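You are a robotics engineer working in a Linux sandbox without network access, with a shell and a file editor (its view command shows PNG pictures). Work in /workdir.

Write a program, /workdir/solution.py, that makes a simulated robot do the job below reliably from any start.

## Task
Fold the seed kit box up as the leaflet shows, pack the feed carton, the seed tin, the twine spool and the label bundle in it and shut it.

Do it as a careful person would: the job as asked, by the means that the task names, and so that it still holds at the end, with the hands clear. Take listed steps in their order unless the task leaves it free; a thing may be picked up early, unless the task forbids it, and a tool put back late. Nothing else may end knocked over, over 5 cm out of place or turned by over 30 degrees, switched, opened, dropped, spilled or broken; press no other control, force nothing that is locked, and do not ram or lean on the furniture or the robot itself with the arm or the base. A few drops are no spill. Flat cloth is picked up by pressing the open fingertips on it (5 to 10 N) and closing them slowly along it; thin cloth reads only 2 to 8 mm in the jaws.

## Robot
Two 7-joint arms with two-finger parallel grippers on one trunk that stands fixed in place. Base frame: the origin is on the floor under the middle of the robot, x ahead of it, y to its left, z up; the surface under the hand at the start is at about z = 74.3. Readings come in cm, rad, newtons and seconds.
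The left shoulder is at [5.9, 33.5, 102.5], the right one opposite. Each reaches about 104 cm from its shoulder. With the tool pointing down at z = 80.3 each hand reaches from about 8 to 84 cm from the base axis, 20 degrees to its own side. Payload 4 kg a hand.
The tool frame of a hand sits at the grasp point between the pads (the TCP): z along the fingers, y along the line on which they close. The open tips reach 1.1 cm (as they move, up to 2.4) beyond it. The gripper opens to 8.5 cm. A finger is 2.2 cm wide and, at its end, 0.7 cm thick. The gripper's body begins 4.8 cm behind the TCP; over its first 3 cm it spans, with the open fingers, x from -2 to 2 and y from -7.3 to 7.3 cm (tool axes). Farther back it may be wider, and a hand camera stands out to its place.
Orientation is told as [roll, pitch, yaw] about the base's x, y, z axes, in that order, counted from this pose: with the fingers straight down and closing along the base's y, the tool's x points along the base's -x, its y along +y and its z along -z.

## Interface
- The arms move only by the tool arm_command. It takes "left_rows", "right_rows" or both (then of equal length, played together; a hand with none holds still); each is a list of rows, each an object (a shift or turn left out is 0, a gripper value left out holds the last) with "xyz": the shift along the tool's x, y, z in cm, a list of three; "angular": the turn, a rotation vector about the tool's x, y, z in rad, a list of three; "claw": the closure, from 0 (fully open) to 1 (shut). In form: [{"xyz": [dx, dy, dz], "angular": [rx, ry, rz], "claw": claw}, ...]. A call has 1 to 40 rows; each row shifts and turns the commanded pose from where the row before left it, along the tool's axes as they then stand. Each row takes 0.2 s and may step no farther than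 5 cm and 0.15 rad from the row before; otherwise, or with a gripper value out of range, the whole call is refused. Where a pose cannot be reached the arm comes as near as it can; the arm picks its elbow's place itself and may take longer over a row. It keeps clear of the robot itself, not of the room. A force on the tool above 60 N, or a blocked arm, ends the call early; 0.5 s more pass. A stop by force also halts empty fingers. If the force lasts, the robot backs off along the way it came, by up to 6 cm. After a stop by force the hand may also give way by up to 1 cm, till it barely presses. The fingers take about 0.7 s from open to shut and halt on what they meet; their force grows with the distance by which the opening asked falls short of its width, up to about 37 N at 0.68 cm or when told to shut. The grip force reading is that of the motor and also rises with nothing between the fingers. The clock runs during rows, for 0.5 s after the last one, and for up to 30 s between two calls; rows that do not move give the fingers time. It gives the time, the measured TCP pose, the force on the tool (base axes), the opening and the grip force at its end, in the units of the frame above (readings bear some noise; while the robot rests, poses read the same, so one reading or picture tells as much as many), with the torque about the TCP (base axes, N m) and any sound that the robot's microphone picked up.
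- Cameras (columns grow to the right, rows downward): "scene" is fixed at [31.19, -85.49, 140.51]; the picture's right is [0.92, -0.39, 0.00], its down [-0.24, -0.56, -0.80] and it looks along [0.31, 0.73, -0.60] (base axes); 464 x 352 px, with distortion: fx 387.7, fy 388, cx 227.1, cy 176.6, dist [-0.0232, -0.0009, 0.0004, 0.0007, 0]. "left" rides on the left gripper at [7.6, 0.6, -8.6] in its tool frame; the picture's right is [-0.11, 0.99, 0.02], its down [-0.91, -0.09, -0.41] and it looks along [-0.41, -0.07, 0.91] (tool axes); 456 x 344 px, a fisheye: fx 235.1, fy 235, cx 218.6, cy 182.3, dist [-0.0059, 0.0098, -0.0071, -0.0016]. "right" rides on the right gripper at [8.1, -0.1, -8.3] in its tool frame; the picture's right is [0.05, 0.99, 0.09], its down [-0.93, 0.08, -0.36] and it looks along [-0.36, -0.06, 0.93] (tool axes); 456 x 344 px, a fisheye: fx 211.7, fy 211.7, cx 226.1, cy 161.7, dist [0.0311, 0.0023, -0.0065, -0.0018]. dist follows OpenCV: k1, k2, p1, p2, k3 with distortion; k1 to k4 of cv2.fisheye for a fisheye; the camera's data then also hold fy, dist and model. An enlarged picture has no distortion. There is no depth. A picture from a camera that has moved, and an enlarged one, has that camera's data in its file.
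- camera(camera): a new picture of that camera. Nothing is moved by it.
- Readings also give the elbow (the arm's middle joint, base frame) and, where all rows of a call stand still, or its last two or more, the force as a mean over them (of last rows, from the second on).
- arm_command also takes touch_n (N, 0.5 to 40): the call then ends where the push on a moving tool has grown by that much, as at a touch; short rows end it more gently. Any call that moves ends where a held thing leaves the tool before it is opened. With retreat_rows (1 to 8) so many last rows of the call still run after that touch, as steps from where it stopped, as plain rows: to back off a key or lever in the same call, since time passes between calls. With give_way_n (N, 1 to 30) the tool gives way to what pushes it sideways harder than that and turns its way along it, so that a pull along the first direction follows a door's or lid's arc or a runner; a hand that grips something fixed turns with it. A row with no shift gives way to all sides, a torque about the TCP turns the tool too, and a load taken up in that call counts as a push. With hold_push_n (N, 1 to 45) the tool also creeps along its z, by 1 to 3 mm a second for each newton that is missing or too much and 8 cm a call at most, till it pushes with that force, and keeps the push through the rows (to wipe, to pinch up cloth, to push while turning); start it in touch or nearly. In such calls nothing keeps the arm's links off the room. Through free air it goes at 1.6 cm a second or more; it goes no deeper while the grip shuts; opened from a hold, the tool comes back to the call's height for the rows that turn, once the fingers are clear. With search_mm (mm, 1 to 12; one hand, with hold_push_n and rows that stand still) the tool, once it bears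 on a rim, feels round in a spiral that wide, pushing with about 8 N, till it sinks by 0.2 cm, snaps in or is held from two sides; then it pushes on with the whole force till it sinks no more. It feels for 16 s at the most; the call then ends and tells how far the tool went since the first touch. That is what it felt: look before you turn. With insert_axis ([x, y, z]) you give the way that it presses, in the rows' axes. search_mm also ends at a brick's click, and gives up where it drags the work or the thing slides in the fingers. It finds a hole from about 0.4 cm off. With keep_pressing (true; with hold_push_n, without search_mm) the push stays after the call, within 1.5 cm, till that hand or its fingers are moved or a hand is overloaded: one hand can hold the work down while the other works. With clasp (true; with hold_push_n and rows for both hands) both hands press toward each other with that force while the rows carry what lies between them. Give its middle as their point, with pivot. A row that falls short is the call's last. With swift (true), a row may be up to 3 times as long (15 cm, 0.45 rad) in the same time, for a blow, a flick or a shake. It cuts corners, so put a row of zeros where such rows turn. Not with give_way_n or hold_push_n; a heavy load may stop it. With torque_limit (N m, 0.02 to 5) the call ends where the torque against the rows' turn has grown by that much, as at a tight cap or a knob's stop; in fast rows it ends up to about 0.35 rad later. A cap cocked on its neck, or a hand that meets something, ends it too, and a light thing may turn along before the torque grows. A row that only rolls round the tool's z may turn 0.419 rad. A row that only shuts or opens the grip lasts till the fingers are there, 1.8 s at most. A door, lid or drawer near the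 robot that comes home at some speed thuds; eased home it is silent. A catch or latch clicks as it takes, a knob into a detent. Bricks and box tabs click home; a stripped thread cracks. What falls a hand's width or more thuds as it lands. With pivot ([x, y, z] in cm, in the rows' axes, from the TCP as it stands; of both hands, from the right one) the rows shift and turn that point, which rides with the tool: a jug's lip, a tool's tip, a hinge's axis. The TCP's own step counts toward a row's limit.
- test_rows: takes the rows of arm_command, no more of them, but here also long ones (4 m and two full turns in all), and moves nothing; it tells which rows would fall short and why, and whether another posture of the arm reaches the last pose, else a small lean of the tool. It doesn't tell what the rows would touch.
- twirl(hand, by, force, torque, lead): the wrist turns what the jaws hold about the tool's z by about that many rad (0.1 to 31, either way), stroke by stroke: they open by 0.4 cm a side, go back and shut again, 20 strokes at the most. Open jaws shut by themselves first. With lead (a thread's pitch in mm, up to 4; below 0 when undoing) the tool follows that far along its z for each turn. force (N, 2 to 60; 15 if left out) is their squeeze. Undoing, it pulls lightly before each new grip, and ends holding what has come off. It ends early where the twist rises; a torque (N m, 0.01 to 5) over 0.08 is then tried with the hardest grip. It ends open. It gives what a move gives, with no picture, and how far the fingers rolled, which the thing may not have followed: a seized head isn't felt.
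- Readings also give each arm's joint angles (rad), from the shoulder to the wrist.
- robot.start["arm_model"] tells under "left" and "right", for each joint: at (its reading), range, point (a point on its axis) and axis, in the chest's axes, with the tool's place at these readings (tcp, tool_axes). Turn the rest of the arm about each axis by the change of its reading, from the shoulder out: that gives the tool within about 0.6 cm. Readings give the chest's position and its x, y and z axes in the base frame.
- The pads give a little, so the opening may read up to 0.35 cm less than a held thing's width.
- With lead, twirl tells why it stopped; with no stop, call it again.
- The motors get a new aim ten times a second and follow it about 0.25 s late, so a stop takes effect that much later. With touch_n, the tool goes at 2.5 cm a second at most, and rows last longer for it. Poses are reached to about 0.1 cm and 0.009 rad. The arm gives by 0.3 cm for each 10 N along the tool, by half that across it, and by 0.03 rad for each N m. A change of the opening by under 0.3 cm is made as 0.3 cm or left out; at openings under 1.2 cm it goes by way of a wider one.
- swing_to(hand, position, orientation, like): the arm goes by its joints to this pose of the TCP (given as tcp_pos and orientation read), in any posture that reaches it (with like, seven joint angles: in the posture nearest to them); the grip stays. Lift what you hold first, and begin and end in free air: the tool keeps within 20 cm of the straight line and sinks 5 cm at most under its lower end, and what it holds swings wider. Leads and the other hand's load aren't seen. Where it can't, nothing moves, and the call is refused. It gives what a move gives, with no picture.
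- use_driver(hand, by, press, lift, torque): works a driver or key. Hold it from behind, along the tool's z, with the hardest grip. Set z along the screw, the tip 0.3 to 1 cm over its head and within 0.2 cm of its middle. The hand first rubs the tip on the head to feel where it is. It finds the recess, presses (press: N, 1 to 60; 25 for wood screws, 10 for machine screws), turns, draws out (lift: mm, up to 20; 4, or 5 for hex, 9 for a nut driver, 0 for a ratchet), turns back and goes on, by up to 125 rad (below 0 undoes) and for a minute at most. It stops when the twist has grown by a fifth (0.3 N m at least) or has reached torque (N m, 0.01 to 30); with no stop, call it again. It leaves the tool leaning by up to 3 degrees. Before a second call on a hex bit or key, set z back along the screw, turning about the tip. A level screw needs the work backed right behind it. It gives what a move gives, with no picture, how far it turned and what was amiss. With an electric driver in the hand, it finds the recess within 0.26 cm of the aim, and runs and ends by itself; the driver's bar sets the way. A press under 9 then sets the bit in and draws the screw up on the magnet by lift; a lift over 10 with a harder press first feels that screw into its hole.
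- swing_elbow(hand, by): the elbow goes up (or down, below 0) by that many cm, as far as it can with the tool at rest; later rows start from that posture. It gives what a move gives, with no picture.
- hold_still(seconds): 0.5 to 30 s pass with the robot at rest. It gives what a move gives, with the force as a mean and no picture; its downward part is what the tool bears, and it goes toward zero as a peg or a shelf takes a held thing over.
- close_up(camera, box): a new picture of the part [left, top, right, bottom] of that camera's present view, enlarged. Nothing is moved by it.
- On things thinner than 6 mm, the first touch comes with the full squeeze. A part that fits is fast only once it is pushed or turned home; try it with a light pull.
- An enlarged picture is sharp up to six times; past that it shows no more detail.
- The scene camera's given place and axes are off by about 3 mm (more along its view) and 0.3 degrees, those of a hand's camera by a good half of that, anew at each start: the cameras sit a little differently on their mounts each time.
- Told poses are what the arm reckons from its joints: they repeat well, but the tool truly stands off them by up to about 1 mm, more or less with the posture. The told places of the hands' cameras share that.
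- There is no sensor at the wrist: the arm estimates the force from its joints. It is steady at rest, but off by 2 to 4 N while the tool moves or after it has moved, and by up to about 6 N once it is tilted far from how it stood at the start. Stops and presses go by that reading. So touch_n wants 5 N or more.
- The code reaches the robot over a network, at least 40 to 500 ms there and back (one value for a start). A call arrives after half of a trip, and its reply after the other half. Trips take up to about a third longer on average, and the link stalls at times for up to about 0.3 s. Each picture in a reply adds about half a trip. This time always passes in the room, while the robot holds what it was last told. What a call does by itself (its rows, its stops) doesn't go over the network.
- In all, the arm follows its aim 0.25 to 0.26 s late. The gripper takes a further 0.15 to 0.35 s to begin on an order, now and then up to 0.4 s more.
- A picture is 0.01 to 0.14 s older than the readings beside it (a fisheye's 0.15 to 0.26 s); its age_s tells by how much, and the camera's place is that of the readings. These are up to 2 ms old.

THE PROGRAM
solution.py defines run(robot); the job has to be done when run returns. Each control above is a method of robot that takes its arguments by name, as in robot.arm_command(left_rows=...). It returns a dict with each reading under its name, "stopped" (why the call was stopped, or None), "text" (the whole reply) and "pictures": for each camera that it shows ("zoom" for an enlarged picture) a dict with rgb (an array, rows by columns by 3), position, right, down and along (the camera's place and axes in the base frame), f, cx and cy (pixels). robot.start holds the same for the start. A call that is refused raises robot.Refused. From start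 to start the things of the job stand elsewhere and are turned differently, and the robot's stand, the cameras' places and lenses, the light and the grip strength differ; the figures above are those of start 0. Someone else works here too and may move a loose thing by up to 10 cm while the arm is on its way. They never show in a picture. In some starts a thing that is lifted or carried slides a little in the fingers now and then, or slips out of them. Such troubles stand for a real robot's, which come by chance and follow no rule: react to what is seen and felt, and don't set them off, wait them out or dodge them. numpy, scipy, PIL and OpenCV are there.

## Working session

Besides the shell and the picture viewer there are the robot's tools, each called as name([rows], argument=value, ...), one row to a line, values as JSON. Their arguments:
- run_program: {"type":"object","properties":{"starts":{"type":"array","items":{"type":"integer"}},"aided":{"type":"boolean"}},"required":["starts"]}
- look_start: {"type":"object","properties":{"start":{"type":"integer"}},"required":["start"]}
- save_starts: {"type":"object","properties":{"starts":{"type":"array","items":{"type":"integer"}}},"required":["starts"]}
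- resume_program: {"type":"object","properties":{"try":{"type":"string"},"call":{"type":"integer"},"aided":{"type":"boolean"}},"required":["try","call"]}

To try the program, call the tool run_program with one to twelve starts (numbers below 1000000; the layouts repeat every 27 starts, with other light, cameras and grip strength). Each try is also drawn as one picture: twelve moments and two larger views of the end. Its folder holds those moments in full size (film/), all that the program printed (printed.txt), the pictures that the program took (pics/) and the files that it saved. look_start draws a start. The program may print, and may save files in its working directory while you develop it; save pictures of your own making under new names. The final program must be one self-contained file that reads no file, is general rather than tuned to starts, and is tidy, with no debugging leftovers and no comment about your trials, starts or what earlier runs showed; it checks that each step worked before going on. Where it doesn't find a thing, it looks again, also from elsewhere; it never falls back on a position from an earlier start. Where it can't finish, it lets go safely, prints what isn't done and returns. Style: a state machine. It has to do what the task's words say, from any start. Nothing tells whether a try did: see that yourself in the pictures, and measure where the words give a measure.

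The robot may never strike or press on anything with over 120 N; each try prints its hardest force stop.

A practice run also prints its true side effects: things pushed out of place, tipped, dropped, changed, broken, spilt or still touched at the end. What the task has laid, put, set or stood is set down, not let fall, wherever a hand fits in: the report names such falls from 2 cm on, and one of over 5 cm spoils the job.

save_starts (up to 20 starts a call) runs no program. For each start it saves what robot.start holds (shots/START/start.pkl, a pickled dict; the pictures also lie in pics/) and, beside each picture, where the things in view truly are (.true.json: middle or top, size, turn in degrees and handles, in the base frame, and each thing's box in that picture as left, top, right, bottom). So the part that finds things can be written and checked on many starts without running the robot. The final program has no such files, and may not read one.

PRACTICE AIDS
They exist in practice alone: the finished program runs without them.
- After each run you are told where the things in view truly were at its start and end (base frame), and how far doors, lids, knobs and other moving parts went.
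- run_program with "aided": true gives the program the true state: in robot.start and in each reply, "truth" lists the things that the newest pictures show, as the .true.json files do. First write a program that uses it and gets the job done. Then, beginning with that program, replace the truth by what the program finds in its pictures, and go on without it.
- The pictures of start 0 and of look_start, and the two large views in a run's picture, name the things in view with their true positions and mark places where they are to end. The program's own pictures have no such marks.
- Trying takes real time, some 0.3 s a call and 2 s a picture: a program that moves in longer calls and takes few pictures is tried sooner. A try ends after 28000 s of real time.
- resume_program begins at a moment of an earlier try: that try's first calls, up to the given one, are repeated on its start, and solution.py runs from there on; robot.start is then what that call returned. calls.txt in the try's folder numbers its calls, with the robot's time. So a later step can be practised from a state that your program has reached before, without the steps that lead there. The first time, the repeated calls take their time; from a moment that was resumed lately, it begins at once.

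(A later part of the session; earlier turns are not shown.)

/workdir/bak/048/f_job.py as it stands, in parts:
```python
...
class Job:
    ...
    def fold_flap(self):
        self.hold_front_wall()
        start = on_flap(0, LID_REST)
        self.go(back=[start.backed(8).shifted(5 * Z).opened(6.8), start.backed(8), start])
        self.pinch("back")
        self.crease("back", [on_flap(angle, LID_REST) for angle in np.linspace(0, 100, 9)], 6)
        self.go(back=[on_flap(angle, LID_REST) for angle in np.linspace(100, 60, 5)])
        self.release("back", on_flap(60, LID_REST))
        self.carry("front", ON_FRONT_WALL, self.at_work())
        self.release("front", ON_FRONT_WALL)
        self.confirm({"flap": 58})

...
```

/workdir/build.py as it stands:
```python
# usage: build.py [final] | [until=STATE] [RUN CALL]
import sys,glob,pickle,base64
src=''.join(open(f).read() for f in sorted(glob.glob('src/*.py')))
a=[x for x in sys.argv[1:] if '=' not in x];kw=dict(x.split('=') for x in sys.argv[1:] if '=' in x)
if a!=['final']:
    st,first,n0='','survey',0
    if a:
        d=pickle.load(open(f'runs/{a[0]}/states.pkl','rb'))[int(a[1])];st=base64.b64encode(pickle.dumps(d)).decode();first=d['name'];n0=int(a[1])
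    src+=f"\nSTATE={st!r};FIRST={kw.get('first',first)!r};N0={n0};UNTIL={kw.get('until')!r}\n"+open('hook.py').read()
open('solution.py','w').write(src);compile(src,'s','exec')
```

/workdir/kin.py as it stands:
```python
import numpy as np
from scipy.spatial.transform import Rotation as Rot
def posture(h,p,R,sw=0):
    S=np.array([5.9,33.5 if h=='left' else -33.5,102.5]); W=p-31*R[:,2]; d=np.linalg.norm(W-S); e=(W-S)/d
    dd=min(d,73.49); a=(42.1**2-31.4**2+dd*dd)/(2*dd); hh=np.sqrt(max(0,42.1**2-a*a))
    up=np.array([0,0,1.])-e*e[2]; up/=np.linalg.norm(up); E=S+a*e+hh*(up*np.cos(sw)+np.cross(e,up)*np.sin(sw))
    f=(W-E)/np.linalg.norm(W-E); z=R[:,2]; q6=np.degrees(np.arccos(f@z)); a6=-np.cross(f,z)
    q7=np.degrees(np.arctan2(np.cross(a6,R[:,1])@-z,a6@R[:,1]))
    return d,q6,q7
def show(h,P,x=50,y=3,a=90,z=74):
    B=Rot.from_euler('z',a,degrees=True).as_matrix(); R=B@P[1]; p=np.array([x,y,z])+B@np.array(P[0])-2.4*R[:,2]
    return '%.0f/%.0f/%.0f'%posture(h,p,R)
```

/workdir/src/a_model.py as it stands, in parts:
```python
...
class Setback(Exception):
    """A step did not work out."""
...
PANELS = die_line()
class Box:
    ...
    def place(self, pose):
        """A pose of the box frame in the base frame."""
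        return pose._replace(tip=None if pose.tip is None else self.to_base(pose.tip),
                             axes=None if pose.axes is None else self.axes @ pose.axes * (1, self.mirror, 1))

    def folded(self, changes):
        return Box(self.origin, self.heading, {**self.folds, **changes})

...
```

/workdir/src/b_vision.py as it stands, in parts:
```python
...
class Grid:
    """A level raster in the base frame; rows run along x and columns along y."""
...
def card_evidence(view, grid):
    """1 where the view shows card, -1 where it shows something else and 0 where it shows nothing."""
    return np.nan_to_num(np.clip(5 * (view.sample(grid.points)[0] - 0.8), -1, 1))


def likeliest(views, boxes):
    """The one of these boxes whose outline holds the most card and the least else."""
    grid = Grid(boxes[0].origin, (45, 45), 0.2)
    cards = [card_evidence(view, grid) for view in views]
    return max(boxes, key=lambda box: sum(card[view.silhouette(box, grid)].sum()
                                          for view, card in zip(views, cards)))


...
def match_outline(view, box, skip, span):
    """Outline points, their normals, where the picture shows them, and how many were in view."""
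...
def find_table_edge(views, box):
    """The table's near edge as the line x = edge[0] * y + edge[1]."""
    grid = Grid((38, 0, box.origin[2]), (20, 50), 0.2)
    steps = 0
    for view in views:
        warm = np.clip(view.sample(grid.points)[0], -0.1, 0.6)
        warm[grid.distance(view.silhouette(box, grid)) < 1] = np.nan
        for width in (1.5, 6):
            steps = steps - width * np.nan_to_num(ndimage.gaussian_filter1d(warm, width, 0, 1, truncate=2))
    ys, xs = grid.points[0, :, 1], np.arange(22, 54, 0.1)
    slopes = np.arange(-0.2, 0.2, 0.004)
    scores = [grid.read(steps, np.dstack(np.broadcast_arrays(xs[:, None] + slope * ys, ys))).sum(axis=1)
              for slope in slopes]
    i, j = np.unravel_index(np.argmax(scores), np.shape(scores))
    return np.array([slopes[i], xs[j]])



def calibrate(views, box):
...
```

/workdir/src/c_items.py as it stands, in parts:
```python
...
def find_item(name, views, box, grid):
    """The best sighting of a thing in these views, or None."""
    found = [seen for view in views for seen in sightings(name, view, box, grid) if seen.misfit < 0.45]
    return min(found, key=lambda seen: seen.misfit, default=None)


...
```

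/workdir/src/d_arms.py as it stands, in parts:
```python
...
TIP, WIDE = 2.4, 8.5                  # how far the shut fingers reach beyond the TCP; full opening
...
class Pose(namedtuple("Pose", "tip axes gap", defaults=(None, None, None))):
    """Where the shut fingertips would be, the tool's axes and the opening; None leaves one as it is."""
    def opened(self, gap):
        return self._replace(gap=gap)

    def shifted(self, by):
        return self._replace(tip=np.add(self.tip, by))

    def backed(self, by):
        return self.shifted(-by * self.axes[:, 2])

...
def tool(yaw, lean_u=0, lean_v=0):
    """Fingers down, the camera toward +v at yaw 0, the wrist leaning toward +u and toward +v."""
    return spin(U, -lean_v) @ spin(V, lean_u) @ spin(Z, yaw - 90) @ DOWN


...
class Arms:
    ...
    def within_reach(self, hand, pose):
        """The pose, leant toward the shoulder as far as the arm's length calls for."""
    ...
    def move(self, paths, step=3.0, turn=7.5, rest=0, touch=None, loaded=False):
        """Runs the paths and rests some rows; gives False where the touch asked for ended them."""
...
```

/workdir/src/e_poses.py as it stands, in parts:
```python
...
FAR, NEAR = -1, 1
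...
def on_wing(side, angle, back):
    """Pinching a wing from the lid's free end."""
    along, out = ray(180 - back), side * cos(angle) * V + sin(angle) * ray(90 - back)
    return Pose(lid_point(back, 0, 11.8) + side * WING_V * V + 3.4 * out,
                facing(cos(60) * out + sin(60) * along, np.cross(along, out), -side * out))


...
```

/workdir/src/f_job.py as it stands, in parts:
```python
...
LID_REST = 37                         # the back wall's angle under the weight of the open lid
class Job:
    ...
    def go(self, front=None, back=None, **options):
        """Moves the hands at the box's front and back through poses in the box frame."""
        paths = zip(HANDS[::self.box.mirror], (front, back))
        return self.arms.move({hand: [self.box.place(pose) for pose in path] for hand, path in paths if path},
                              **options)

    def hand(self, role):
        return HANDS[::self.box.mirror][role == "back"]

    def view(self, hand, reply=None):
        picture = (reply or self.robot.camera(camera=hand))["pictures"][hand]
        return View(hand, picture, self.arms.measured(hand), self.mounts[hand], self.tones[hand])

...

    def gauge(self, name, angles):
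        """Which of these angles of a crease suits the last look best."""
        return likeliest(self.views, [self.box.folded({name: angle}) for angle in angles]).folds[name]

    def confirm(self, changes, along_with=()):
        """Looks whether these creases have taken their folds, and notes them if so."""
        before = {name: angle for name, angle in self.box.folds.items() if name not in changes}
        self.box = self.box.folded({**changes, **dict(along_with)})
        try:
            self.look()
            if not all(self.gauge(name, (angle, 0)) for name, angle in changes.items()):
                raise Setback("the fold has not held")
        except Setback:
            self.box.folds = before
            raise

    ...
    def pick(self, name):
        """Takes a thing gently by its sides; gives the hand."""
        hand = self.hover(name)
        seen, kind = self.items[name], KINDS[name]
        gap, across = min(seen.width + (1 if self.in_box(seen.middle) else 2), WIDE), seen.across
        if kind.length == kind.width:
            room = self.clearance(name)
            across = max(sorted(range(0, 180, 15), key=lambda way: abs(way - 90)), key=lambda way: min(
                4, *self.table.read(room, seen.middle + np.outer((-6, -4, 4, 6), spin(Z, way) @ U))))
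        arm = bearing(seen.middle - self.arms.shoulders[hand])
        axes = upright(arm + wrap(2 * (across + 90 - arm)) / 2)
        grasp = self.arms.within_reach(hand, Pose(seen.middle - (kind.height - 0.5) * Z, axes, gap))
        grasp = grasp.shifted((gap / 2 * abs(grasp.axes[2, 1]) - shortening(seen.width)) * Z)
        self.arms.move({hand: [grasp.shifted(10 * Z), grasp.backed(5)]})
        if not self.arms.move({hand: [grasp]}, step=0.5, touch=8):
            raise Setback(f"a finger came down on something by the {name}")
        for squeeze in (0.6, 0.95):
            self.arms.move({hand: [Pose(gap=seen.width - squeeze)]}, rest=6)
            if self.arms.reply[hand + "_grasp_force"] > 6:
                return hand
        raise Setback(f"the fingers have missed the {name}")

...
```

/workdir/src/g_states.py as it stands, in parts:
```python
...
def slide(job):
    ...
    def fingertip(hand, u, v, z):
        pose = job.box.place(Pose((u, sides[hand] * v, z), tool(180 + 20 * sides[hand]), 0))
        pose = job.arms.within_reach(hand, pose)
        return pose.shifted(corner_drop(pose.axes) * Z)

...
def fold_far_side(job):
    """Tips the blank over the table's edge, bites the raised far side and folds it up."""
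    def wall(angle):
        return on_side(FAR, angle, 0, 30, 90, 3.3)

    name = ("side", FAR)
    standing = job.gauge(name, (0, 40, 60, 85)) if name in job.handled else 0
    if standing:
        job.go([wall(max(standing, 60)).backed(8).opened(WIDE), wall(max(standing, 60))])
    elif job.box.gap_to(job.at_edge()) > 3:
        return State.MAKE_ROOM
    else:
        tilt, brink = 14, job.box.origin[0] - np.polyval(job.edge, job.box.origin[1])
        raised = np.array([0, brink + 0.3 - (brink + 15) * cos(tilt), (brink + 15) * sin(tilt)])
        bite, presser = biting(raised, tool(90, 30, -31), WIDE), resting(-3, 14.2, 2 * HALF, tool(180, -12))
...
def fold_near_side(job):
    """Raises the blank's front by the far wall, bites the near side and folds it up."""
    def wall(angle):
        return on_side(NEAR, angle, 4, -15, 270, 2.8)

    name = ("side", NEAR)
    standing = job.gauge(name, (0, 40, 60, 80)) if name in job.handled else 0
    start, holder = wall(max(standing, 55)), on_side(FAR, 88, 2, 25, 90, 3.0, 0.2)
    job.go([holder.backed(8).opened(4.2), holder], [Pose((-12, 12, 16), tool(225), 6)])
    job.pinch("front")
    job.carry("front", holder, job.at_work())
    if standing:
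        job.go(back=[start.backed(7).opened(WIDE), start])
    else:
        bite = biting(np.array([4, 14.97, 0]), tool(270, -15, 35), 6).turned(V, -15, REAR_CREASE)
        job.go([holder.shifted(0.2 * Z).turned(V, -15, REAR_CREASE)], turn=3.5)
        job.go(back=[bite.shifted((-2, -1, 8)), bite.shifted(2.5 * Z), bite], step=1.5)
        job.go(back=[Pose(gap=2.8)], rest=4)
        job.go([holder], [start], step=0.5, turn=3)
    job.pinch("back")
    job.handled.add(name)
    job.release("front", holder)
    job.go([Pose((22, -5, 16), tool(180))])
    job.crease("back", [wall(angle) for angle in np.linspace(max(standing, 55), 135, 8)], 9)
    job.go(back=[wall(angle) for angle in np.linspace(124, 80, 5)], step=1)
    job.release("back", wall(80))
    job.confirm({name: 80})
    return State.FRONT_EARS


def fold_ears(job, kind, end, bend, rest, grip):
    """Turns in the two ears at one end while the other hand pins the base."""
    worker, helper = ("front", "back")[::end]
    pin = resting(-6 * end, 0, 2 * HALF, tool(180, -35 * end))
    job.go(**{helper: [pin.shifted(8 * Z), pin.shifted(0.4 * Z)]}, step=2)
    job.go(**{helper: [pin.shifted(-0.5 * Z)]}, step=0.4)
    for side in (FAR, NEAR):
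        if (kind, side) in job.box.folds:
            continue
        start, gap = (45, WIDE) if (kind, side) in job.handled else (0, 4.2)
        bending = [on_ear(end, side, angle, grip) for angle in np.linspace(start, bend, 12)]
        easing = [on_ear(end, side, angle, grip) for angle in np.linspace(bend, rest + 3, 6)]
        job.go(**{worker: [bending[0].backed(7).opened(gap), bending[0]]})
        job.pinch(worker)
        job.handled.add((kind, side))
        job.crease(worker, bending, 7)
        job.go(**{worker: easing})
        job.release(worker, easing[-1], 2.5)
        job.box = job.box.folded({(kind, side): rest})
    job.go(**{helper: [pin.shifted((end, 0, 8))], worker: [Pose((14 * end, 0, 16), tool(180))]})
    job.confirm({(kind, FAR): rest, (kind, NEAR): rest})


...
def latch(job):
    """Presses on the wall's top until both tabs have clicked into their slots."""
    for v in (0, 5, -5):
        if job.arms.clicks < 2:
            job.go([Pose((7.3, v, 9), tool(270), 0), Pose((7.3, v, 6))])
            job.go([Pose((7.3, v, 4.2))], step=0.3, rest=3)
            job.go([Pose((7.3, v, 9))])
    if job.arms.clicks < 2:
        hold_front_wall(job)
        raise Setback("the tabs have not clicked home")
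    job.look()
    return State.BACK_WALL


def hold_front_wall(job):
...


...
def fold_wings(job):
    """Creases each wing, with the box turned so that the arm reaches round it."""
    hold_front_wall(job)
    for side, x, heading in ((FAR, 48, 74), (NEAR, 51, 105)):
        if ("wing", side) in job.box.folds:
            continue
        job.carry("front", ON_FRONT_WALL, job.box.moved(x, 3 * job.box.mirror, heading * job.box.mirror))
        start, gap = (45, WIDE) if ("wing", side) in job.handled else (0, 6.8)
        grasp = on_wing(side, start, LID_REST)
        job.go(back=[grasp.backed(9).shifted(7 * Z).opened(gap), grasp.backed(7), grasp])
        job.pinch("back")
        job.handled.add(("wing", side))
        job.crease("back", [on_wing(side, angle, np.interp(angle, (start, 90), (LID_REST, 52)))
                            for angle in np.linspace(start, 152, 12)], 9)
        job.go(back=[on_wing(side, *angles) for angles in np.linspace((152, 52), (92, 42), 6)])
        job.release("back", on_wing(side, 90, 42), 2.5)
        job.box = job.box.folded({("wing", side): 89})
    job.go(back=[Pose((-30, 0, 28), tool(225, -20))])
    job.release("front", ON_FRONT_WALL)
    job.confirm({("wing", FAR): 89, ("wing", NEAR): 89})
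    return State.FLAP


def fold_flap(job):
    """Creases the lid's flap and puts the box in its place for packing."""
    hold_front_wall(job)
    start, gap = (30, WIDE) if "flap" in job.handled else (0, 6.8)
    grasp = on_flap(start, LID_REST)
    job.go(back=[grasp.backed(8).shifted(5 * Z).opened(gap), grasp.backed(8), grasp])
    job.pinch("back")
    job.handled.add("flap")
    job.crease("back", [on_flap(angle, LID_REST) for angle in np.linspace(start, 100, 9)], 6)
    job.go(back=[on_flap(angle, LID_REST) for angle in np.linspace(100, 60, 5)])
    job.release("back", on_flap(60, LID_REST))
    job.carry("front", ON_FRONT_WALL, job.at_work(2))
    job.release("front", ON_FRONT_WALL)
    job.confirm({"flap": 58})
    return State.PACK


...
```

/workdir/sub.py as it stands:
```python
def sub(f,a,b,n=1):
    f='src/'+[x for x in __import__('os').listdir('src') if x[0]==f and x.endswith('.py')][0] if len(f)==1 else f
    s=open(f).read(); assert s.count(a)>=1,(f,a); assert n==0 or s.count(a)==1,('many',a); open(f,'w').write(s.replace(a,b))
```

```bash
cd /workdir && python3 - <<'E'
from sub import sub
sub('b','- 0.8), -1, 1)','- 0.77), -1, 1)')
sub('b','''    return np.array([slopes[i], xs[j]])


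''','''    return np.array([slopes[i], xs[j]])

''')
sub('f','''    def gauge(self, name, angles):
        """Which of these angles of a crease suits the last look best."""
        return likeliest(self.views, [self.box.folded({name: angle}) for angle in angles]).folds[name]
''','''    def gauge(self, name, angles):
        """Which of these angles of a crease suits the last look best; 0 if it has not been touched."""
        if name not in self.handled:
            return 0
        return likeliest(self.views, [self.box.folded({name: angle}) for angle in angles]).folds[name]

    def lies_flat(self, name):
        """Whether the last look shows both the card and the edges of this panel unfolded."""
        flat = self.box.folded({name: 0})
        matches = [match_outline(view, flat, set(PANELS) - {name}, 0.6) for view in self.views]
        edges_seen = sum(2 * len(match[0]) - match[3] for match in matches) >= 0
        return edges_seen and likeliest(self.views, [self.box, flat]) is flat
''')
sub('f','''            if not all(self.gauge(name, (angle, 0)) for name, angle in changes.items()):''','''            if any(map(self.lies_flat, changes)):''')
sub('g','job.gauge(name, (0, 40, 60, 85)) if name in job.handled else 0','job.gauge(name, (40, 60, 85))')
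sub('g','job.gauge(name, (0, 40, 60, 80)) if name in job.handled else 0','job.gauge(name, (40, 60, 80))')
sub('g','''        start, gap = (45, WIDE) if (kind, side) in job.handled else (0, 4.2)
''','''        start = job.gauge((kind, side), (15, 45, 75))
''')
sub('g','bending[0].backed(7).opened(gap)','bending[0].backed(7).opened(WIDE if start else 4.2)')
sub('g','''    hold_front_wall(job)
    for side, x, heading in''','''    starts = {side: job.gauge(("wing", side), (15, 50, 80)) for side in (FAR, NEAR)}
    hold_front_wall(job)
    for side, x, heading in''')
sub('g','''        start, gap = (45, WIDE) if ("wing", side) in job.handled else (0, 6.8)
        grasp = on_wing(side, start, LID_REST)
        job.go(back=[grasp.backed(9).shifted(7 * Z).opened(gap),''','''        start = starts[side]
        grasp = on_wing(side, start, LID_REST)
        job.go(back=[grasp.backed(9).shifted(7 * Z).opened(6.8),''')
sub('g','''    hold_front_wall(job)
    start, gap = (30, WIDE) if "flap" in job.handled else (0, 6.8)
''','''    start = job.gauge("flap", (10, 30, 55))
    hold_front_wall(job)
''')
sub('g','shifted(5 * Z).opened(gap)','shifted(5 * Z).opened(6.8)')
sub('g','''        pose = job.box.place(Pose((u, sides[hand] * v, z), tool(180 + 20 * sides[hand]), 0))
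        pose = job.arms.within_reach(hand, pose)
''','''        axes = tool(180 + 20 * sides[hand], 14 if hand == job.hand("front") else 0)
        pose = job.arms.within_reach(hand, job.box.place(Pose((u, sides[hand] * v, z), axes, 0)))
''')
sub('f','''        self.arms.move({hand: [grasp.shifted(10 * Z), grasp.backed(5)]})
''','''        self.arms.move({hand: [grasp.shifted(10 * Z), grasp.backed(5)]}, rest=2)
        now = find_item(name, [self.view(hand)], self.box, Grid(seen.middle, (16, 16), 0.08))
        if now and np.linalg.norm(now.middle - seen.middle) > 1.6:
            self.items[name] = now
            raise Setback(f"the {name} has been moved")
''')
E
python3 dry.py | grep -v '|$'; python3 build.py
```

```text
Traceback (most recent call last):
  File "/workdir/dry.py", line 46, in <module>
    old={n:v.middle for n,v in j.items.items()};globals()[n](j)
                                                ~~~~~~~~~~~~^^^
  File "src/g_states.py", line 132, in fold_far_side
    job.confirm({name: 86})
    ~~~~~~~~~~~^^^^^^^^^^^^
  File "src/f_job.py", line 85, in confirm
    if any(map(self.lies_flat, changes)):
       ~~~^^^^^^^^^^^^^^^^^^^^^^^^^^^^^^
  File "src/f_job.py", line 75, in lies_flat
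    matches = [match_outline(view, flat, set(PANELS) - {name}, 0.6) for view in self.views]
               ~~~~~~~~~~~~~^^^^^^^^^^^^^^^^^^^^^^^^^^^^^^^^^^^^^^^
  File "<string>", line 167, in match_outline
  File "<string>", line 144, in outline_points
AttributeError: 'NoneType' object has no attribute 'silhouette'
```

run_program(starts=[35,37,40,42,43,17,45,46,32,39], aided=true)

```text
start 35: the program ran to its end; ended at 1019 s after 425 calls; force stops 0; side effects: none; picture: runs/052_start35/film.png
truly, at the start (base frame, cm): seed kit box middle [47.1, -4.7, 73.9], turned 161.0 degrees; feed carton middle [65.8, -20.2, 74.8], turned -101.0 degrees; seed kit box inside top [47.1, -4.9, 74.1], turned 161.0 degrees; seed tin middle [39.6, 27.4, 74.7], turned 150.0 degrees; twine spool middle [57.0, 16.6, 74.8], turned -100.0 degrees; label bundle middle [42.3, -47.8, 74.6], turned -116.0 degrees; seed kit box inner wall middle [52.7, 11.1, 73.9], turned to -0.0 degrees (shut 90.0, open 0.0); seed kit box wall top middle [51.7, 8.4, 73.9], turned to -0.0 degrees (shut 90.0, open 0.0); seed kit box front wall middle [50.7, 5.5, 73.9], turned to -0.0 degrees (shut 90.0, open 0.0); seed kit box right front ear middle [39.1, 9.5, 73.9], turned to -0.0 degrees (shut 90.0, open 0.0); seed kit box left front ear middle [62.3, 1.4, 73.9], turned to -0.0 degrees (shut 90.0, open 0.0); seed kit box back wall middle [43.6, -14.9, 73.9], turned to -0.0 degrees (shut 90.0, open 0.0); seed kit box lid middle [40.2, -24.6, 73.9], turned to 0.0 degrees (shut 90.0, open 0.0); seed kit box right side middle [35.5, -0.6, 73.9], turned to 0.0 degrees (shut 90.0, open 0.0); seed kit box left side middle [58.8, -8.8, 73.9], turned to 0.0 degrees (shut 90.0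, open 0.0); seed kit box right back ear middle [32.0, -10.8, 73.9], turned to 0.0 degrees (shut 90.0, open 0.0)
truly, at the end (base frame, cm): seed kit box middle [49.3, 2.6, 73.9], turned -180.0 degrees; feed carton middle [49.4, 4.6, 75.1], turned -89.0 degrees; seed kit box inside top [49.3, 2.4, 74.1], turned -180.0 degrees; seed tin middle [43.6, 2.8, 75.0], turned 150.0 degrees; twine spool middle [55.6, 3.9, 76.4], turned -89.0 degrees; label bundle middle [42.3, -47.8, 74.6], turned -116.0 degrees; seed kit box lid flap middle [49.4, -21.8, 88.7], turned to 56.4 degrees (shut 90.0, open 0.0); seed kit box right lid wing middle [40.1, -14.9, 83.7], turned to 89.0 degrees (shut 90.0, open 0.0); seed kit box lid middle [49.3, -15.9, 81.8], turned to -0.7 degrees (shut 90.0, open 0.0); seed kit box left lid wing middle [58.6, -14.9, 83.7], turned to 88.9 degrees (shut 90.0, open 0.0); seed kit box wall top middle [49.3, 10.4, 79.3], turned to 89.6 degrees (shut 90.0, open 0.0); seed kit box front wall middle [49.3, 10.8, 76.6], turned to 89.5 degrees (shut 90.0, open 0.0); seed kit box inner wall middle [49.3, 10.1, 76.6], turned to 89.6 degrees (shut 90.0, open 0.0); seed kit box right back ear middle [42.6, -5.3, 76.6], turned to 89.6 degrees (shut 90.0, open 0.0); seed kit box right side middle [39.6, 2.6, 76.6], turned to 89.2 degrees (shut 90.0, open 0.0); seed kit box back wall middle [49.3, -7.7, 75.6], turned to 37.9 degrees (shut 90.0, open 0.0)
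truly, parts that move: seed kit box inner wall turns from 90 (shut) to 0 (open) degrees: -0 at the start, -0 to 109.1 on the way, 89.6 at the end; seed kit box wall top turns from 90 (shut) to 0 (open) degrees: -0 at the start, -0 to 98 on the way, 89.6 at the end; seed kit box front wall turns from 90 (shut) to 0 (open) degrees: -0 at the start, -0 to 90.6 on the way, 89.5 at the end; seed kit box right front ear turns from 90 (shut) to 0 (open) degrees: -0 at the start, -1.3 to 140.2 on the way, 89.9 at the end; seed kit box left front ear turns from 90 (shut) to 0 (open) degrees: -0 at the start, -11.7 to 139.9 on the way, 89.6 at the end; seed kit box back wall turns from 90 (shut) to 0 (open) degrees: -0 at the start, -2.4 to 37.9 on the way, 37.9 at the end; seed kit box lid turns from 90 (shut) to 0 (open) degrees: 0 at the start, -4.5 to 12 on the way, -0.7 at the end; seed kit box right side turns from 90 (shut) to 0 (open) degrees: 0 at the start, -4.1 to 133.7 on the way, 89.2 at the end
  TEXT 90 fold_near_side:1084 stopped in row 6 (right hand): the held thing left the tool; the commanded pose is now the measured one
154-168 roll_front_wall err [-0.37 -0.21] -0.6 t0 q0.91 Ls84 Rs79 Lfe91 Rfe89 Lbe89 Rbe90 Rw1
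Trying to roll the front wall over the ears: the fingers do not hold the card.
  TEXT 326 pack:1244 stopped in row 17 (left hand): the held thing left the tool; the commanded pose is now the measured one
319-326 pack err [-0.27 -0.13] -0.3 t0 q1.00 Ls89 Rs89 Lfe90 Rfe90 Lbe89 Rbe90 F90 T90 I90 B38 Flap56 Lw89 Rw89
Trying to pack the things: the thing has slipped out of the fingers.
338-359 pack err [-0.23 -0.11] -0.3 t0 q0.99 Ls89 Rs89 Lfe90 Rfe90 Lbe89 Rbe90 F90 T90 I90 B38 Lid-1 Flap56 Lw89 Rw89
Trying to pack the things: the twine spool is nowhere to be seen.
371-389 pack err [-0.21 -0.1 ] -0.2 t0 q1.00 Ls89 Rs89 Lfe90 Rfe90 Lbe89 Rbe90 F90 T90 I90 B38 Lid-1 Flap56 Lw89 Rw89
Trying to pack the things: the twine spool is nowhere to be seen.
401-419 pack err [-0.24 -0.1 ] -0.2 t0 q0.99 Ls89 Rs89 Lfe90 Rfe90 Lbe89 Rbe90 F90 T90 I90 B38 Lid-1 Flap56 Lw89 Rw89
Trying to pack the things: the twine spool is nowhere to be seen.
Not done: pack the things; shut the lid
Not packed: twine spool, label bundle
box [49.2   2.84 73.88] 90.15188369823387 edge [ 0.03 29.9 ] feed c [ 1.8 -0.2  1.2] seed t [-0.   5.6  1.1] twine  [ 1.  -6.4  2.5] label  [-50.6   7.    0.7]

start 37: the program ran to its end; ended at 826 s after 329 calls; force stops 0; side effects: none; picture: runs/052_start37/film.png
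truly, at the start (base frame, cm): seed kit box middle [44.6, -1.2, 73.3], turned -178.0 degrees; feed carton middle [61.1, -45.2, 74.2], turned 59.0 degrees; seed kit box inside top [44.6, -1.4, 73.5], turned -178.0 degrees; seed tin middle [67.4, 31.7, 74.1], turned -73.0 degrees; twine spool middle [34.4, -48.5, 74.3], turned 79.0 degrees; label bundle middle [49.1, 25.9, 74.0], turned -4.0 degrees; seed kit box inner wall middle [43.9, 15.5, 73.3], turned to -0.0 degrees (shut 90.0, open 0.0); seed kit box wall top middle [44.1, 12.6, 73.3], turned to -0.0 degrees (shut 90.0, open 0.0); seed kit box left front ear middle [56.5, 10.0, 73.3], turned to -0.0 degrees (shut 90.0, open 0.0); seed kit box front wall middle [44.2, 9.6, 73.3], turned to -0.0 degrees (shut 90.0, open 0.0); seed kit box lid middle [45.4, -22.3, 73.3], turned to 0.0 degrees (shut 90.0, open 0.0); seed kit box left side middle [56.9, -0.8, 73.3], turned to 0.0 degrees (shut 90.0, open 0.0); seed kit box lid flap middle [45.8, -32.2, 73.3], turned to 0.0 degrees (shut 90.0, open 0.0); seed kit box right front ear middle [31.9, 9.1, 73.3], turned to -0.0 degrees (shut 90.0, open 0.0); seed kit box left lid wing middle [56.6, -22.2, 73.3], turned to 0.0 degrees (shut 90.0, open 0.0); seed kit box right lid wing middle [34.2, -23.1, 73.3], turned to 0.0 degrees (shut 90.0, open 0.0)
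truly, at the end (base frame, cm): seed kit box inside top [49.2, 3.1, 73.5], turned -180.0 degrees; seed kit box wall top middle [49.2, 11.1, 78.7], turned to 86.1 degrees (shut 90.0, open 0.0); seed kit box lid middle [49.2, 2.5, 78.7], turned to 92.1 degrees (shut 90.0, open 0.0); seed kit box lid flap middle [49.2, 10.3, 76.5], turned to 87.6 degrees (shut 90.0, open 0.0); seed kit box inner wall middle [49.2, 10.7, 76.1], turned to 93.1 degrees (shut 90.0, open 0.0); seed kit box front wall middle [49.2, 11.4, 76.0], turned to 89.5 degrees (shut 90.0, open 0.0); seed kit box right lid wing middle [39.9, 2.9, 76.6], turned to 89.0 degrees (shut 90.0, open 0.0); seed kit box left lid wing middle [58.4, 2.9, 76.6], turned to 88.6 degrees (shut 90.0, open 0.0); seed kit box right side middle [39.5, 3.2, 76.0], turned to 89.3 degrees (shut 90.0, open 0.0); seed kit box left side middle [58.9, 3.2, 76.0], turned to 89.3 degrees (shut 90.0, open 0.0); seed kit box back wall middle [49.2, -5.0, 76.0], turned to 87.6 degrees (shut 90.0, open 0.0); leaflet middle [79.5, -7.5, 86.4], turned -94.0 degrees
truly, parts that move: seed kit box inner wall turns from 90 (shut) to 0 (open) degrees: -0 at the start, -0 to 108.8 on the way, 93.1 at the end; seed kit box wall top turns from 90 (shut) to 0 (open) degrees: -0 at the start, -0 to 97.9 on the way, 86.1 at the end; seed kit box left front ear turns from 90 (shut) to 0 (open) degrees: -0 at the start, -19.4 to 140.4 on the way, 89.6 at the end; seed kit box front wall turns from 90 (shut) to 0 (open) degrees: -0 at the start, -0 to 90.6 on the way, 89.5 at the end; seed kit box lid turns from 90 (shut) to 0 (open) degrees: 0 at the start, -4 to 92.1 on the way, 92.1 at the end; seed kit box left side turns from 90 (shut) to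 0 (open) degrees: 0 at the start, 0 to 144.7 on the way, 89.3 at the end; seed kit box lid flap turns from 90 (shut) to 0 (open) degrees: 0 at the start, -26.2 to 102.1 on the way, 87.6 at the end; seed kit box right front ear turns from 90 (shut) to 0 (open) degrees: -0 at the start, -1.1 to 140.1 on the way, 89.6 at the end
  TEXT 68 fold_near_side:1084 stopped in row 4 (right hand): the held thing left the tool; the commanded pose is now the measured one
The box is folded, packed and shut.
box [49.08  3.31 73.19] 89.98590026879486 edge [ 0.06 32.2 ] feed c [ 2.  -0.5  1.3] seed t [-0.   5.7  1.2] twine  [-0.  -5.8  1.4] label  [-5.2 -0.1  1.1]

start 40: the program ran to its end; ended at 880 s after 326 calls; force stops 0; side effects: none; picture: runs/052_start40/film.png
truly, at the start (base frame, cm): seed kit box middle [54.6, -5.1, 75.0], turned 148.0 degrees; feed carton middle [49.8, 19.5, 75.9], turned -133.0 degrees; seed kit box inside top [54.5, -5.3, 75.2], turned 148.0 degrees; seed tin middle [69.0, 30.1, 75.8], turned -47.0 degrees; twine spool middle [57.7, -40.8, 75.9], turned -77.0 degrees; label bundle middle [61.3, -54.4, 75.7], turned -123.0 degrees; seed kit box right front ear middle [49.9, 10.6, 75.0], turned to -0.0 degrees (shut 90.0, open 0.0); seed kit box inner wall middle [63.5, 9.0, 75.0], turned to -0.0 degrees (shut 90.0, open 0.0); seed kit box wall top middle [61.9, 6.6, 75.0], turned to -0.0 degrees (shut 90.0, open 0.0); seed kit box front wall middle [60.3, 4.0, 75.0], turned to -0.0 degrees (shut 90.0, open 0.0); seed kit box right side middle [44.1, 1.5, 75.0], turned to 0.0 degrees (shut 90.0, open 0.0); seed kit box lid middle [43.2, -23.0, 75.0], turned to 0.0 degrees (shut 90.0, open 0.0); seed kit box left lid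 wing middle [52.6, -29.3, 75.0], turned to 0.0 degrees (shut 90.0, open 0.0); seed kit box lid flap middle [38.0, -31.3, 75.0], turned to 0.0 degrees (shut 90.0, open 0.0); seed kit box back wall middle [48.8, -14.3, 75.0], turned to -0.0 degrees (shut 90.0, open 0.0); seed kit box left back ear middle [59.2, -20.8, 75.0], turned to 0.0 degrees (shut 90.0, open 0.0)
truly, at the end (base frame, cm): seed kit box inside top [49.2, 3.2, 75.2], turned -180.0 degrees; seed kit box wall top middle [49.1, 11.2, 80.3], turned to 86.1 degrees (shut 90.0, open 0.0); seed kit box lid middle [49.2, 2.7, 80.4], turned to 91.2 degrees (shut 90.0, open 0.0); seed kit box lid flap middle [49.1, 10.4, 78.2], turned to 88.6 degrees (shut 90.0, open 0.0); seed kit box inner wall middle [49.1, 10.8, 77.8], turned to 93.1 degrees (shut 90.0, open 0.0); seed kit box front wall middle [49.1, 11.5, 77.7], turned to 89.5 degrees (shut 90.0, open 0.0); seed kit box right lid wing middle [40.0, 3.0, 78.3], turned to 89.0 degrees (shut 90.0, open 0.0); seed kit box left lid wing middle [58.4, 3.1, 78.3], turned to 88.8 degrees (shut 90.0, open 0.0); seed kit box right side middle [39.5, 3.3, 77.7], turned to 89.2 degrees (shut 90.0, open 0.0); seed kit box left side middle [58.9, 3.4, 77.7], turned to 89.2 degrees (shut 90.0, open 0.0); seed kit box back wall middle [49.2, -4.9, 77.7], turned to 88.5 degrees (shut 90.0, open 0.0)
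truly, parts that move: seed kit box right front ear turns from 90 (shut) to 0 (open) degrees: -0 at the start, -1.1 to 140.5 on the way, 89.6 at the end; seed kit box inner wall turns from 90 (shut) to 0 (open) degrees: -0 at the start, -0 to 108.7 on the way, 93.1 at the end; seed kit box wall top turns from 90 (shut) to 0 (open) degrees: -0 at the start, -0 to 97.8 on the way, 86.1 at the end; seed kit box front wall turns from 90 (shut) to 0 (open) degrees: -0 at the start, -0 to 90.6 on the way, 89.5 at the end; seed kit box right side turns from 90 (shut) to 0 (open) degrees: 0 at the start, -4.5 to 134 on the way, 89.2 at the end; seed kit box lid turns from 90 (shut) to 0 (open) degrees: 0 at the start, -3.4 to 91.2 on the way, 91.2 at the end; seed kit box left lid wing turns from 90 (shut) to 0 (open) degrees: 0 at the start, 0 to 149.3 on the way, 88.8 at the end; seed kit box lid flap turns from 90 (shut) to 0 (open) degrees: 0 at the start, -25.3 to 106.6 on the way, 88.6 at the end
The box is folded, packed and shut.
box [49.09  3.48 74.88] 90.37399525294269 edge [ 0.05 36.  ] feed c [ 1.5 -0.3  1.3] seed t [0.1 5.8 1.2] twine  [-0.  -5.8  1.3] label  [-5.3  0.2  1.1]

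start 42: the program ran to its end; ended at 799 s after 316 calls; force stops 0; side effects: none; picture: runs/052_start42/film.png
truly, at the start (base frame, cm): seed kit box middle [61.4, 1.1, 73.5], turned -173.0 degrees; feed carton middle [51.7, 41.1, 74.4], turned 5.0 degrees; seed kit box inside top [61.4, 1.0, 73.7], turned -173.0 degrees; seed tin middle [72.9, -38.9, 74.3], turned 16.0 degrees; twine spool middle [53.7, 48.1, 74.4], turned -175.0 degrees; label bundle middle [49.6, -43.0, 74.3], turned 38.0 degrees; seed kit box inner wall middle [59.5, 17.8, 73.5], turned to -0.0 degrees (shut 90.0, open 0.0); seed kit box right front ear middle [48.0, 10.4, 73.5], turned to -0.0 degrees (shut 90.0, open 0.0); seed kit box wall top middle [59.8, 14.9, 73.5], turned to -0.0 degrees (shut 90.0, open 0.0); seed kit box front wall middle [60.2, 11.9, 73.5], turned to -0.0 degrees (shut 90.0, open 0.0); seed kit box right lid wing middle [52.7, -21.5, 73.5], turned to 0.0 degrees (shut 90.0, open 0.0); seed kit box right back ear middle [50.4, -11.0, 73.5], turned to 0.0 degrees (shut 90.0, open 0.0); seed kit box right side middle [49.2, -0.3, 73.5], turned to 0.0 degrees (shut 90.0, open 0.0); seed kit box left front ear middle [72.4, 13.2, 73.5], turned to -0.0 degrees (shut 90.0, open 0.0); seed kit box lid middle [63.8, -19.9, 73.5], turned to 0.0 degrees (shut 90.0, open 0.0); seed kit box back wall middle [62.6, -9.6, 73.5], turned to -0.0 degrees (shut 90.0, open 0.0)
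truly, at the end (base frame, cm): seed kit box inside top [52.2, 3.0, 73.7], turned -180.0 degrees; seed kit box wall top middle [52.2, 11.0, 78.9], turned to 85.7 degrees (shut 90.0, open 0.0); seed kit box lid middle [52.2, 2.5, 78.8], turned to 92.2 degrees (shut 90.0, open 0.0); seed kit box inner wall middle [52.2, 10.6, 76.3], turned to 93.5 degrees (shut 90.0, open 0.0); seed kit box front wall middle [52.2, 11.4, 76.2], turned to 89.5 degrees (shut 90.0, open 0.0); seed kit box right lid wing middle [43.0, 2.8, 76.8], turned to 89.5 degrees (shut 90.0, open 0.0); seed kit box left lid wing middle [61.4, 2.8, 76.8], turned to 88.8 degrees (shut 90.0, open 0.0); seed kit box right side middle [42.5, 3.2, 76.2], turned to 89.3 degrees (shut 90.0, open 0.0); seed kit box left side middle [61.9, 3.2, 76.2], turned to 89.3 degrees (shut 90.0, open 0.0); seed kit box back wall middle [52.2, -5.1, 76.2], turned to 87.8 degrees (shut 90.0, open 0.0); leaflet middle [92.3, 11.1, 86.7], turned -87.0 degrees
truly, parts that move: seed kit box inner wall turns from 90 (shut) to 0 (open) degrees: -0 at the start, -0 to 108.7 on the way, 93.5 at the end; seed kit box right front ear turns from 90 (shut) to 0 (open) degrees: -0 at the start, -0.2 to 140.6 on the way, 89.6 at the end; seed kit box wall top turns from 90 (shut) to 0 (open) degrees: -0 at the start, -0 to 97.9 on the way, 85.7 at the end; seed kit box front wall turns from 90 (shut) to 0 (open) degrees: -0 at the start, -0 to 90.5 on the way, 89.5 at the end; seed kit box right lid wing turns from 90 (shut) to 0 (open) degrees: 0 at the start, 0 to 150.5 on the way, 89.5 at the end; seed kit box right back ear turns from 90 (shut) to 0 (open) degrees: 0 at the start, -1.5 to 152.2 on the way, 89.5 at the end; seed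 kit box right side turns from 90 (shut) to 0 (open) degrees: 0 at the start, -4.8 to 130.6 on the way, 89.3 at the end; seed kit box left front ear turns from 90 (shut) to 0 (open) degrees: -0 at the start, -12.8 to 140.2 on the way, 89.6 at the end
  TEXT 57 fold_near_side:1084 stopped in row 3 (right hand): the held thing left the tool; the commanded pose is now the measured one
The box is folded, packed and shut.
box [52.34  3.2  73.38] 90.24996627487782 edge [-0.03 40.2 ] feed c [ 1.9 -0.2  1.3] seed t [0.1 5.8 1.2] twine  [-0.  -5.8  1.3] label  [-5.3 -0.   1.2]

start 43: the program ran to its end; ended at 900 s after 350 calls; force stops 0; side effects: none; picture: runs/052_start43/film.png
truly, at the start (base frame, cm): seed kit box middle [51.9, 3.9, 73.3], turned -157.0 degrees; feed carton middle [41.0, 41.6, 74.2], turned 83.0 degrees; seed kit box inside top [52.0, 3.7, 73.5], turned -157.0 degrees; seed tin middle [43.3, -41.0, 74.1], turned -166.0 degrees; twine spool middle [39.7, 28.5, 74.2], turned 23.0 degrees; label bundle middle [40.3, -28.9, 74.0], turned 8.0 degrees; seed kit box wall top middle [46.4, 16.6, 73.3], turned to -0.0 degrees (shut 90.0, open 0.0); seed kit box inner wall middle [45.2, 19.3, 73.3], turned to -0.0 degrees (shut 90.0, open 0.0); seed kit box front wall middle [47.6, 13.8, 73.3], turned to -0.0 degrees (shut 90.0, open 0.0); seed kit box left front ear middle [58.9, 18.7, 73.3], turned to -0.0 degrees (shut 90.0, open 0.0); seed kit box left side middle [63.2, 8.8, 73.3], turned to 0.0 degrees (shut 90.0, open 0.0); seed kit box right front ear middle [36.3, 8.9, 73.3], turned to -0.0 degrees (shut 90.0, open 0.0); seed kit box right lid wing middle [50.1, -20.3, 73.3], turned to 0.0 degrees (shut 90.0, open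 0.0); seed kit box right back ear middle [44.9, -10.9, 73.3], turned to 0.0 degrees (shut 90.0, open 0.0); seed kit box right side middle [40.6, -1.0, 73.3], turned to 0.0 degrees (shut 90.0, open 0.0); seed kit box lid middle [60.3, -15.5, 73.3], turned to 0.0 degrees (shut 90.0, open 0.0)
truly, at the end (base frame, cm): seed kit box inside top [49.1, 2.9, 73.5], turned -179.0 degrees; seed kit box wall top middle [49.0, 11.0, 78.6], turned to 85.9 degrees (shut 90.0, open 0.0); seed kit box lid middle [49.1, 2.4, 78.6], turned to 92.2 degrees (shut 90.0, open 0.0); seed kit box lid flap middle [49.1, 10.1, 76.5], turned to 87.5 degrees (shut 90.0, open 0.0); seed kit box inner wall middle [49.0, 10.6, 76.1], turned to 93.4 degrees (shut 90.0, open 0.0); seed kit box front wall middle [49.0, 11.3, 76.0], turned to 89.5 degrees (shut 90.0, open 0.0); seed kit box right lid wing middle [39.9, 2.6, 76.6], turned to 89.4 degrees (shut 90.0, open 0.0); seed kit box left lid wing middle [58.4, 2.8, 76.6], turned to 88.6 degrees (shut 90.0, open 0.0); seed kit box right side middle [39.4, 3.0, 76.0], turned to 89.3 degrees (shut 90.0, open 0.0); seed kit box left side middle [58.8, 3.2, 76.0], turned to 89.3 degrees (shut 90.0, open 0.0); seed kit box back wall middle [49.2, -5.2, 76.0], turned to 87.6 degrees (shut 90.0, open 0.0); leaflet middle [84.7, -6.4, 86.4], turned -68.0 degrees
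truly, parts that move: seed kit box wall top turns from 90 (shut) to 0 (open) degrees: -0 at the start, -0 to 97.7 on the way, 85.9 at the end; seed kit box inner wall turns from 90 (shut) to 0 (open) degrees: -0 at the start, -0 to 109.3 on the way, 93.4 at the end; seed kit box front wall turns from 90 (shut) to 0 (open) degrees: -0 at the start, -0 to 90.5 on the way, 89.5 at the end; seed kit box left front ear turns from 90 (shut) to 0 (open) degrees: -0 at the start, -17 to 140.4 on the way, 89.6 at the end; seed kit box left side turns from 90 (shut) to 0 (open) degrees: 0 at the start, 0 to 143.8 on the way, 89.3 at the end; seed kit box right front ear turns from 90 (shut) to 0 (open) degrees: -0 at the start, -0.9 to 140.5 on the way, 89.6 at the end; seed kit box right lid wing turns from 90 (shut) to 0 (open) degrees: 0 at the start, -0.7 to 150.7 on the way, 89.4 at the end; seed kit box right back ear turns from 90 (shut) to 0 (open) degrees: 0 at the start, -0.5 to 151.7 on the way, 89.5 at the end
31-43 slide err [ 0.09 -0.04] 0.8 t0 q0.92 
Trying to draw the blank to the table's edge: the blank has not come along.
  TEXT 92 fold_near_side:1084 stopped in row 4 (right hand): the held thing left the tool; the commanded pose is now the measured one
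The box is folded, packed and shut.
box [49.08  3.11 73.21] 90.37424465316822 edge [-0.06 30.4 ] feed c [ 1.9 -0.2  1.3] seed t [0.  5.5 1.2] twine  [-0.  -5.7  1.3] label  [-5.4 -0.5  1.1]

start 17: the program ran to its end; ended at 918 s after 347 calls; force stops 0; side effects: none; picture: runs/052_start17/film.png
truly, at the start (base frame, cm): seed kit box middle [60.4, 3.7, 74.1], turned 163.0 degrees; feed carton middle [70.6, 27.3, 75.0], turned 174.0 degrees; seed kit box inside top [60.4, 3.5, 74.3], turned 163.0 degrees; seed tin middle [48.3, 33.0, 75.0], turned 90.0 degrees; twine spool middle [72.2, -20.5, 74.9], turned 4.0 degrees; label bundle middle [47.0, -36.2, 74.8], turned 128.0 degrees; seed kit box lid flap middle [51.3, -25.9, 74.1], turned to 0.0 degrees (shut 90.0, open 0.0); seed kit box lid middle [54.2, -16.5, 74.1], turned to 0.0 degrees (shut 90.0, open 0.0); seed kit box right lid wing middle [43.4, -13.5, 74.1], turned to 0.0 degrees (shut 90.0, open 0.0); seed kit box right front ear middle [51.8, 17.6, 74.1], turned to -0.0 degrees (shut 90.0, open 0.0); seed kit box left lid wing middle [64.9, -20.1, 74.1], turned to 0.0 degrees (shut 90.0, open 0.0); seed kit box back wall middle [57.2, -6.7, 74.1], turned to -0.0 degrees (shut 90.0, open 0.0); seed kit box right side middle [48.6, 7.3, 74.1], turned to 0.0 degrees (shut 90.0, open 0.0); seed kit box inner wall middle [65.3, 19.7, 74.1], turned to -0.0 degrees (shut 90.0, open 0.0); seed kit box wall top middle [64.5, 16.9, 74.1], turned to -0.0 degrees (shut 90.0, open 0.0); seed kit box front wall middle [63.6, 14.0, 74.1], turned to -0.0 degrees (shut 90.0, open 0.0)
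truly, at the end (base frame, cm): seed kit box inside top [52.6, 3.4, 74.3], turned 180.0 degrees; seed kit box wall top middle [52.6, 11.5, 79.4], turned to 86.3 degrees (shut 90.0, open 0.0); seed kit box lid middle [52.6, 2.9, 79.5], turned to 91.7 degrees (shut 90.0, open 0.0); seed kit box lid flap middle [52.6, 10.6, 77.4], turned to 88.0 degrees (shut 90.0, open 0.0); seed kit box inner wall middle [52.6, 11.1, 76.8], turned to 92.9 degrees (shut 90.0, open 0.0); seed kit box front wall middle [52.6, 11.8, 76.8], turned to 89.5 degrees (shut 90.0, open 0.0); seed kit box left lid wing middle [61.8, 3.2, 77.5], turned to 89.0 degrees (shut 90.0, open 0.0); seed kit box right lid wing middle [43.3, 3.3, 77.5], turned to 89.3 degrees (shut 90.0, open 0.0); seed kit box left side middle [62.3, 3.6, 76.8], turned to 89.2 degrees (shut 90.0, open 0.0); seed kit box right side middle [42.9, 3.6, 76.8], turned to 89.2 degrees (shut 90.0, open 0.0); seed kit box back wall middle [52.6, -4.7, 76.8], turned to 87.6 degrees (shut 90.0, open 0.0); white daisy nursery pot middle [41.3, -56.7, 80.1], turned 129.0 degrees
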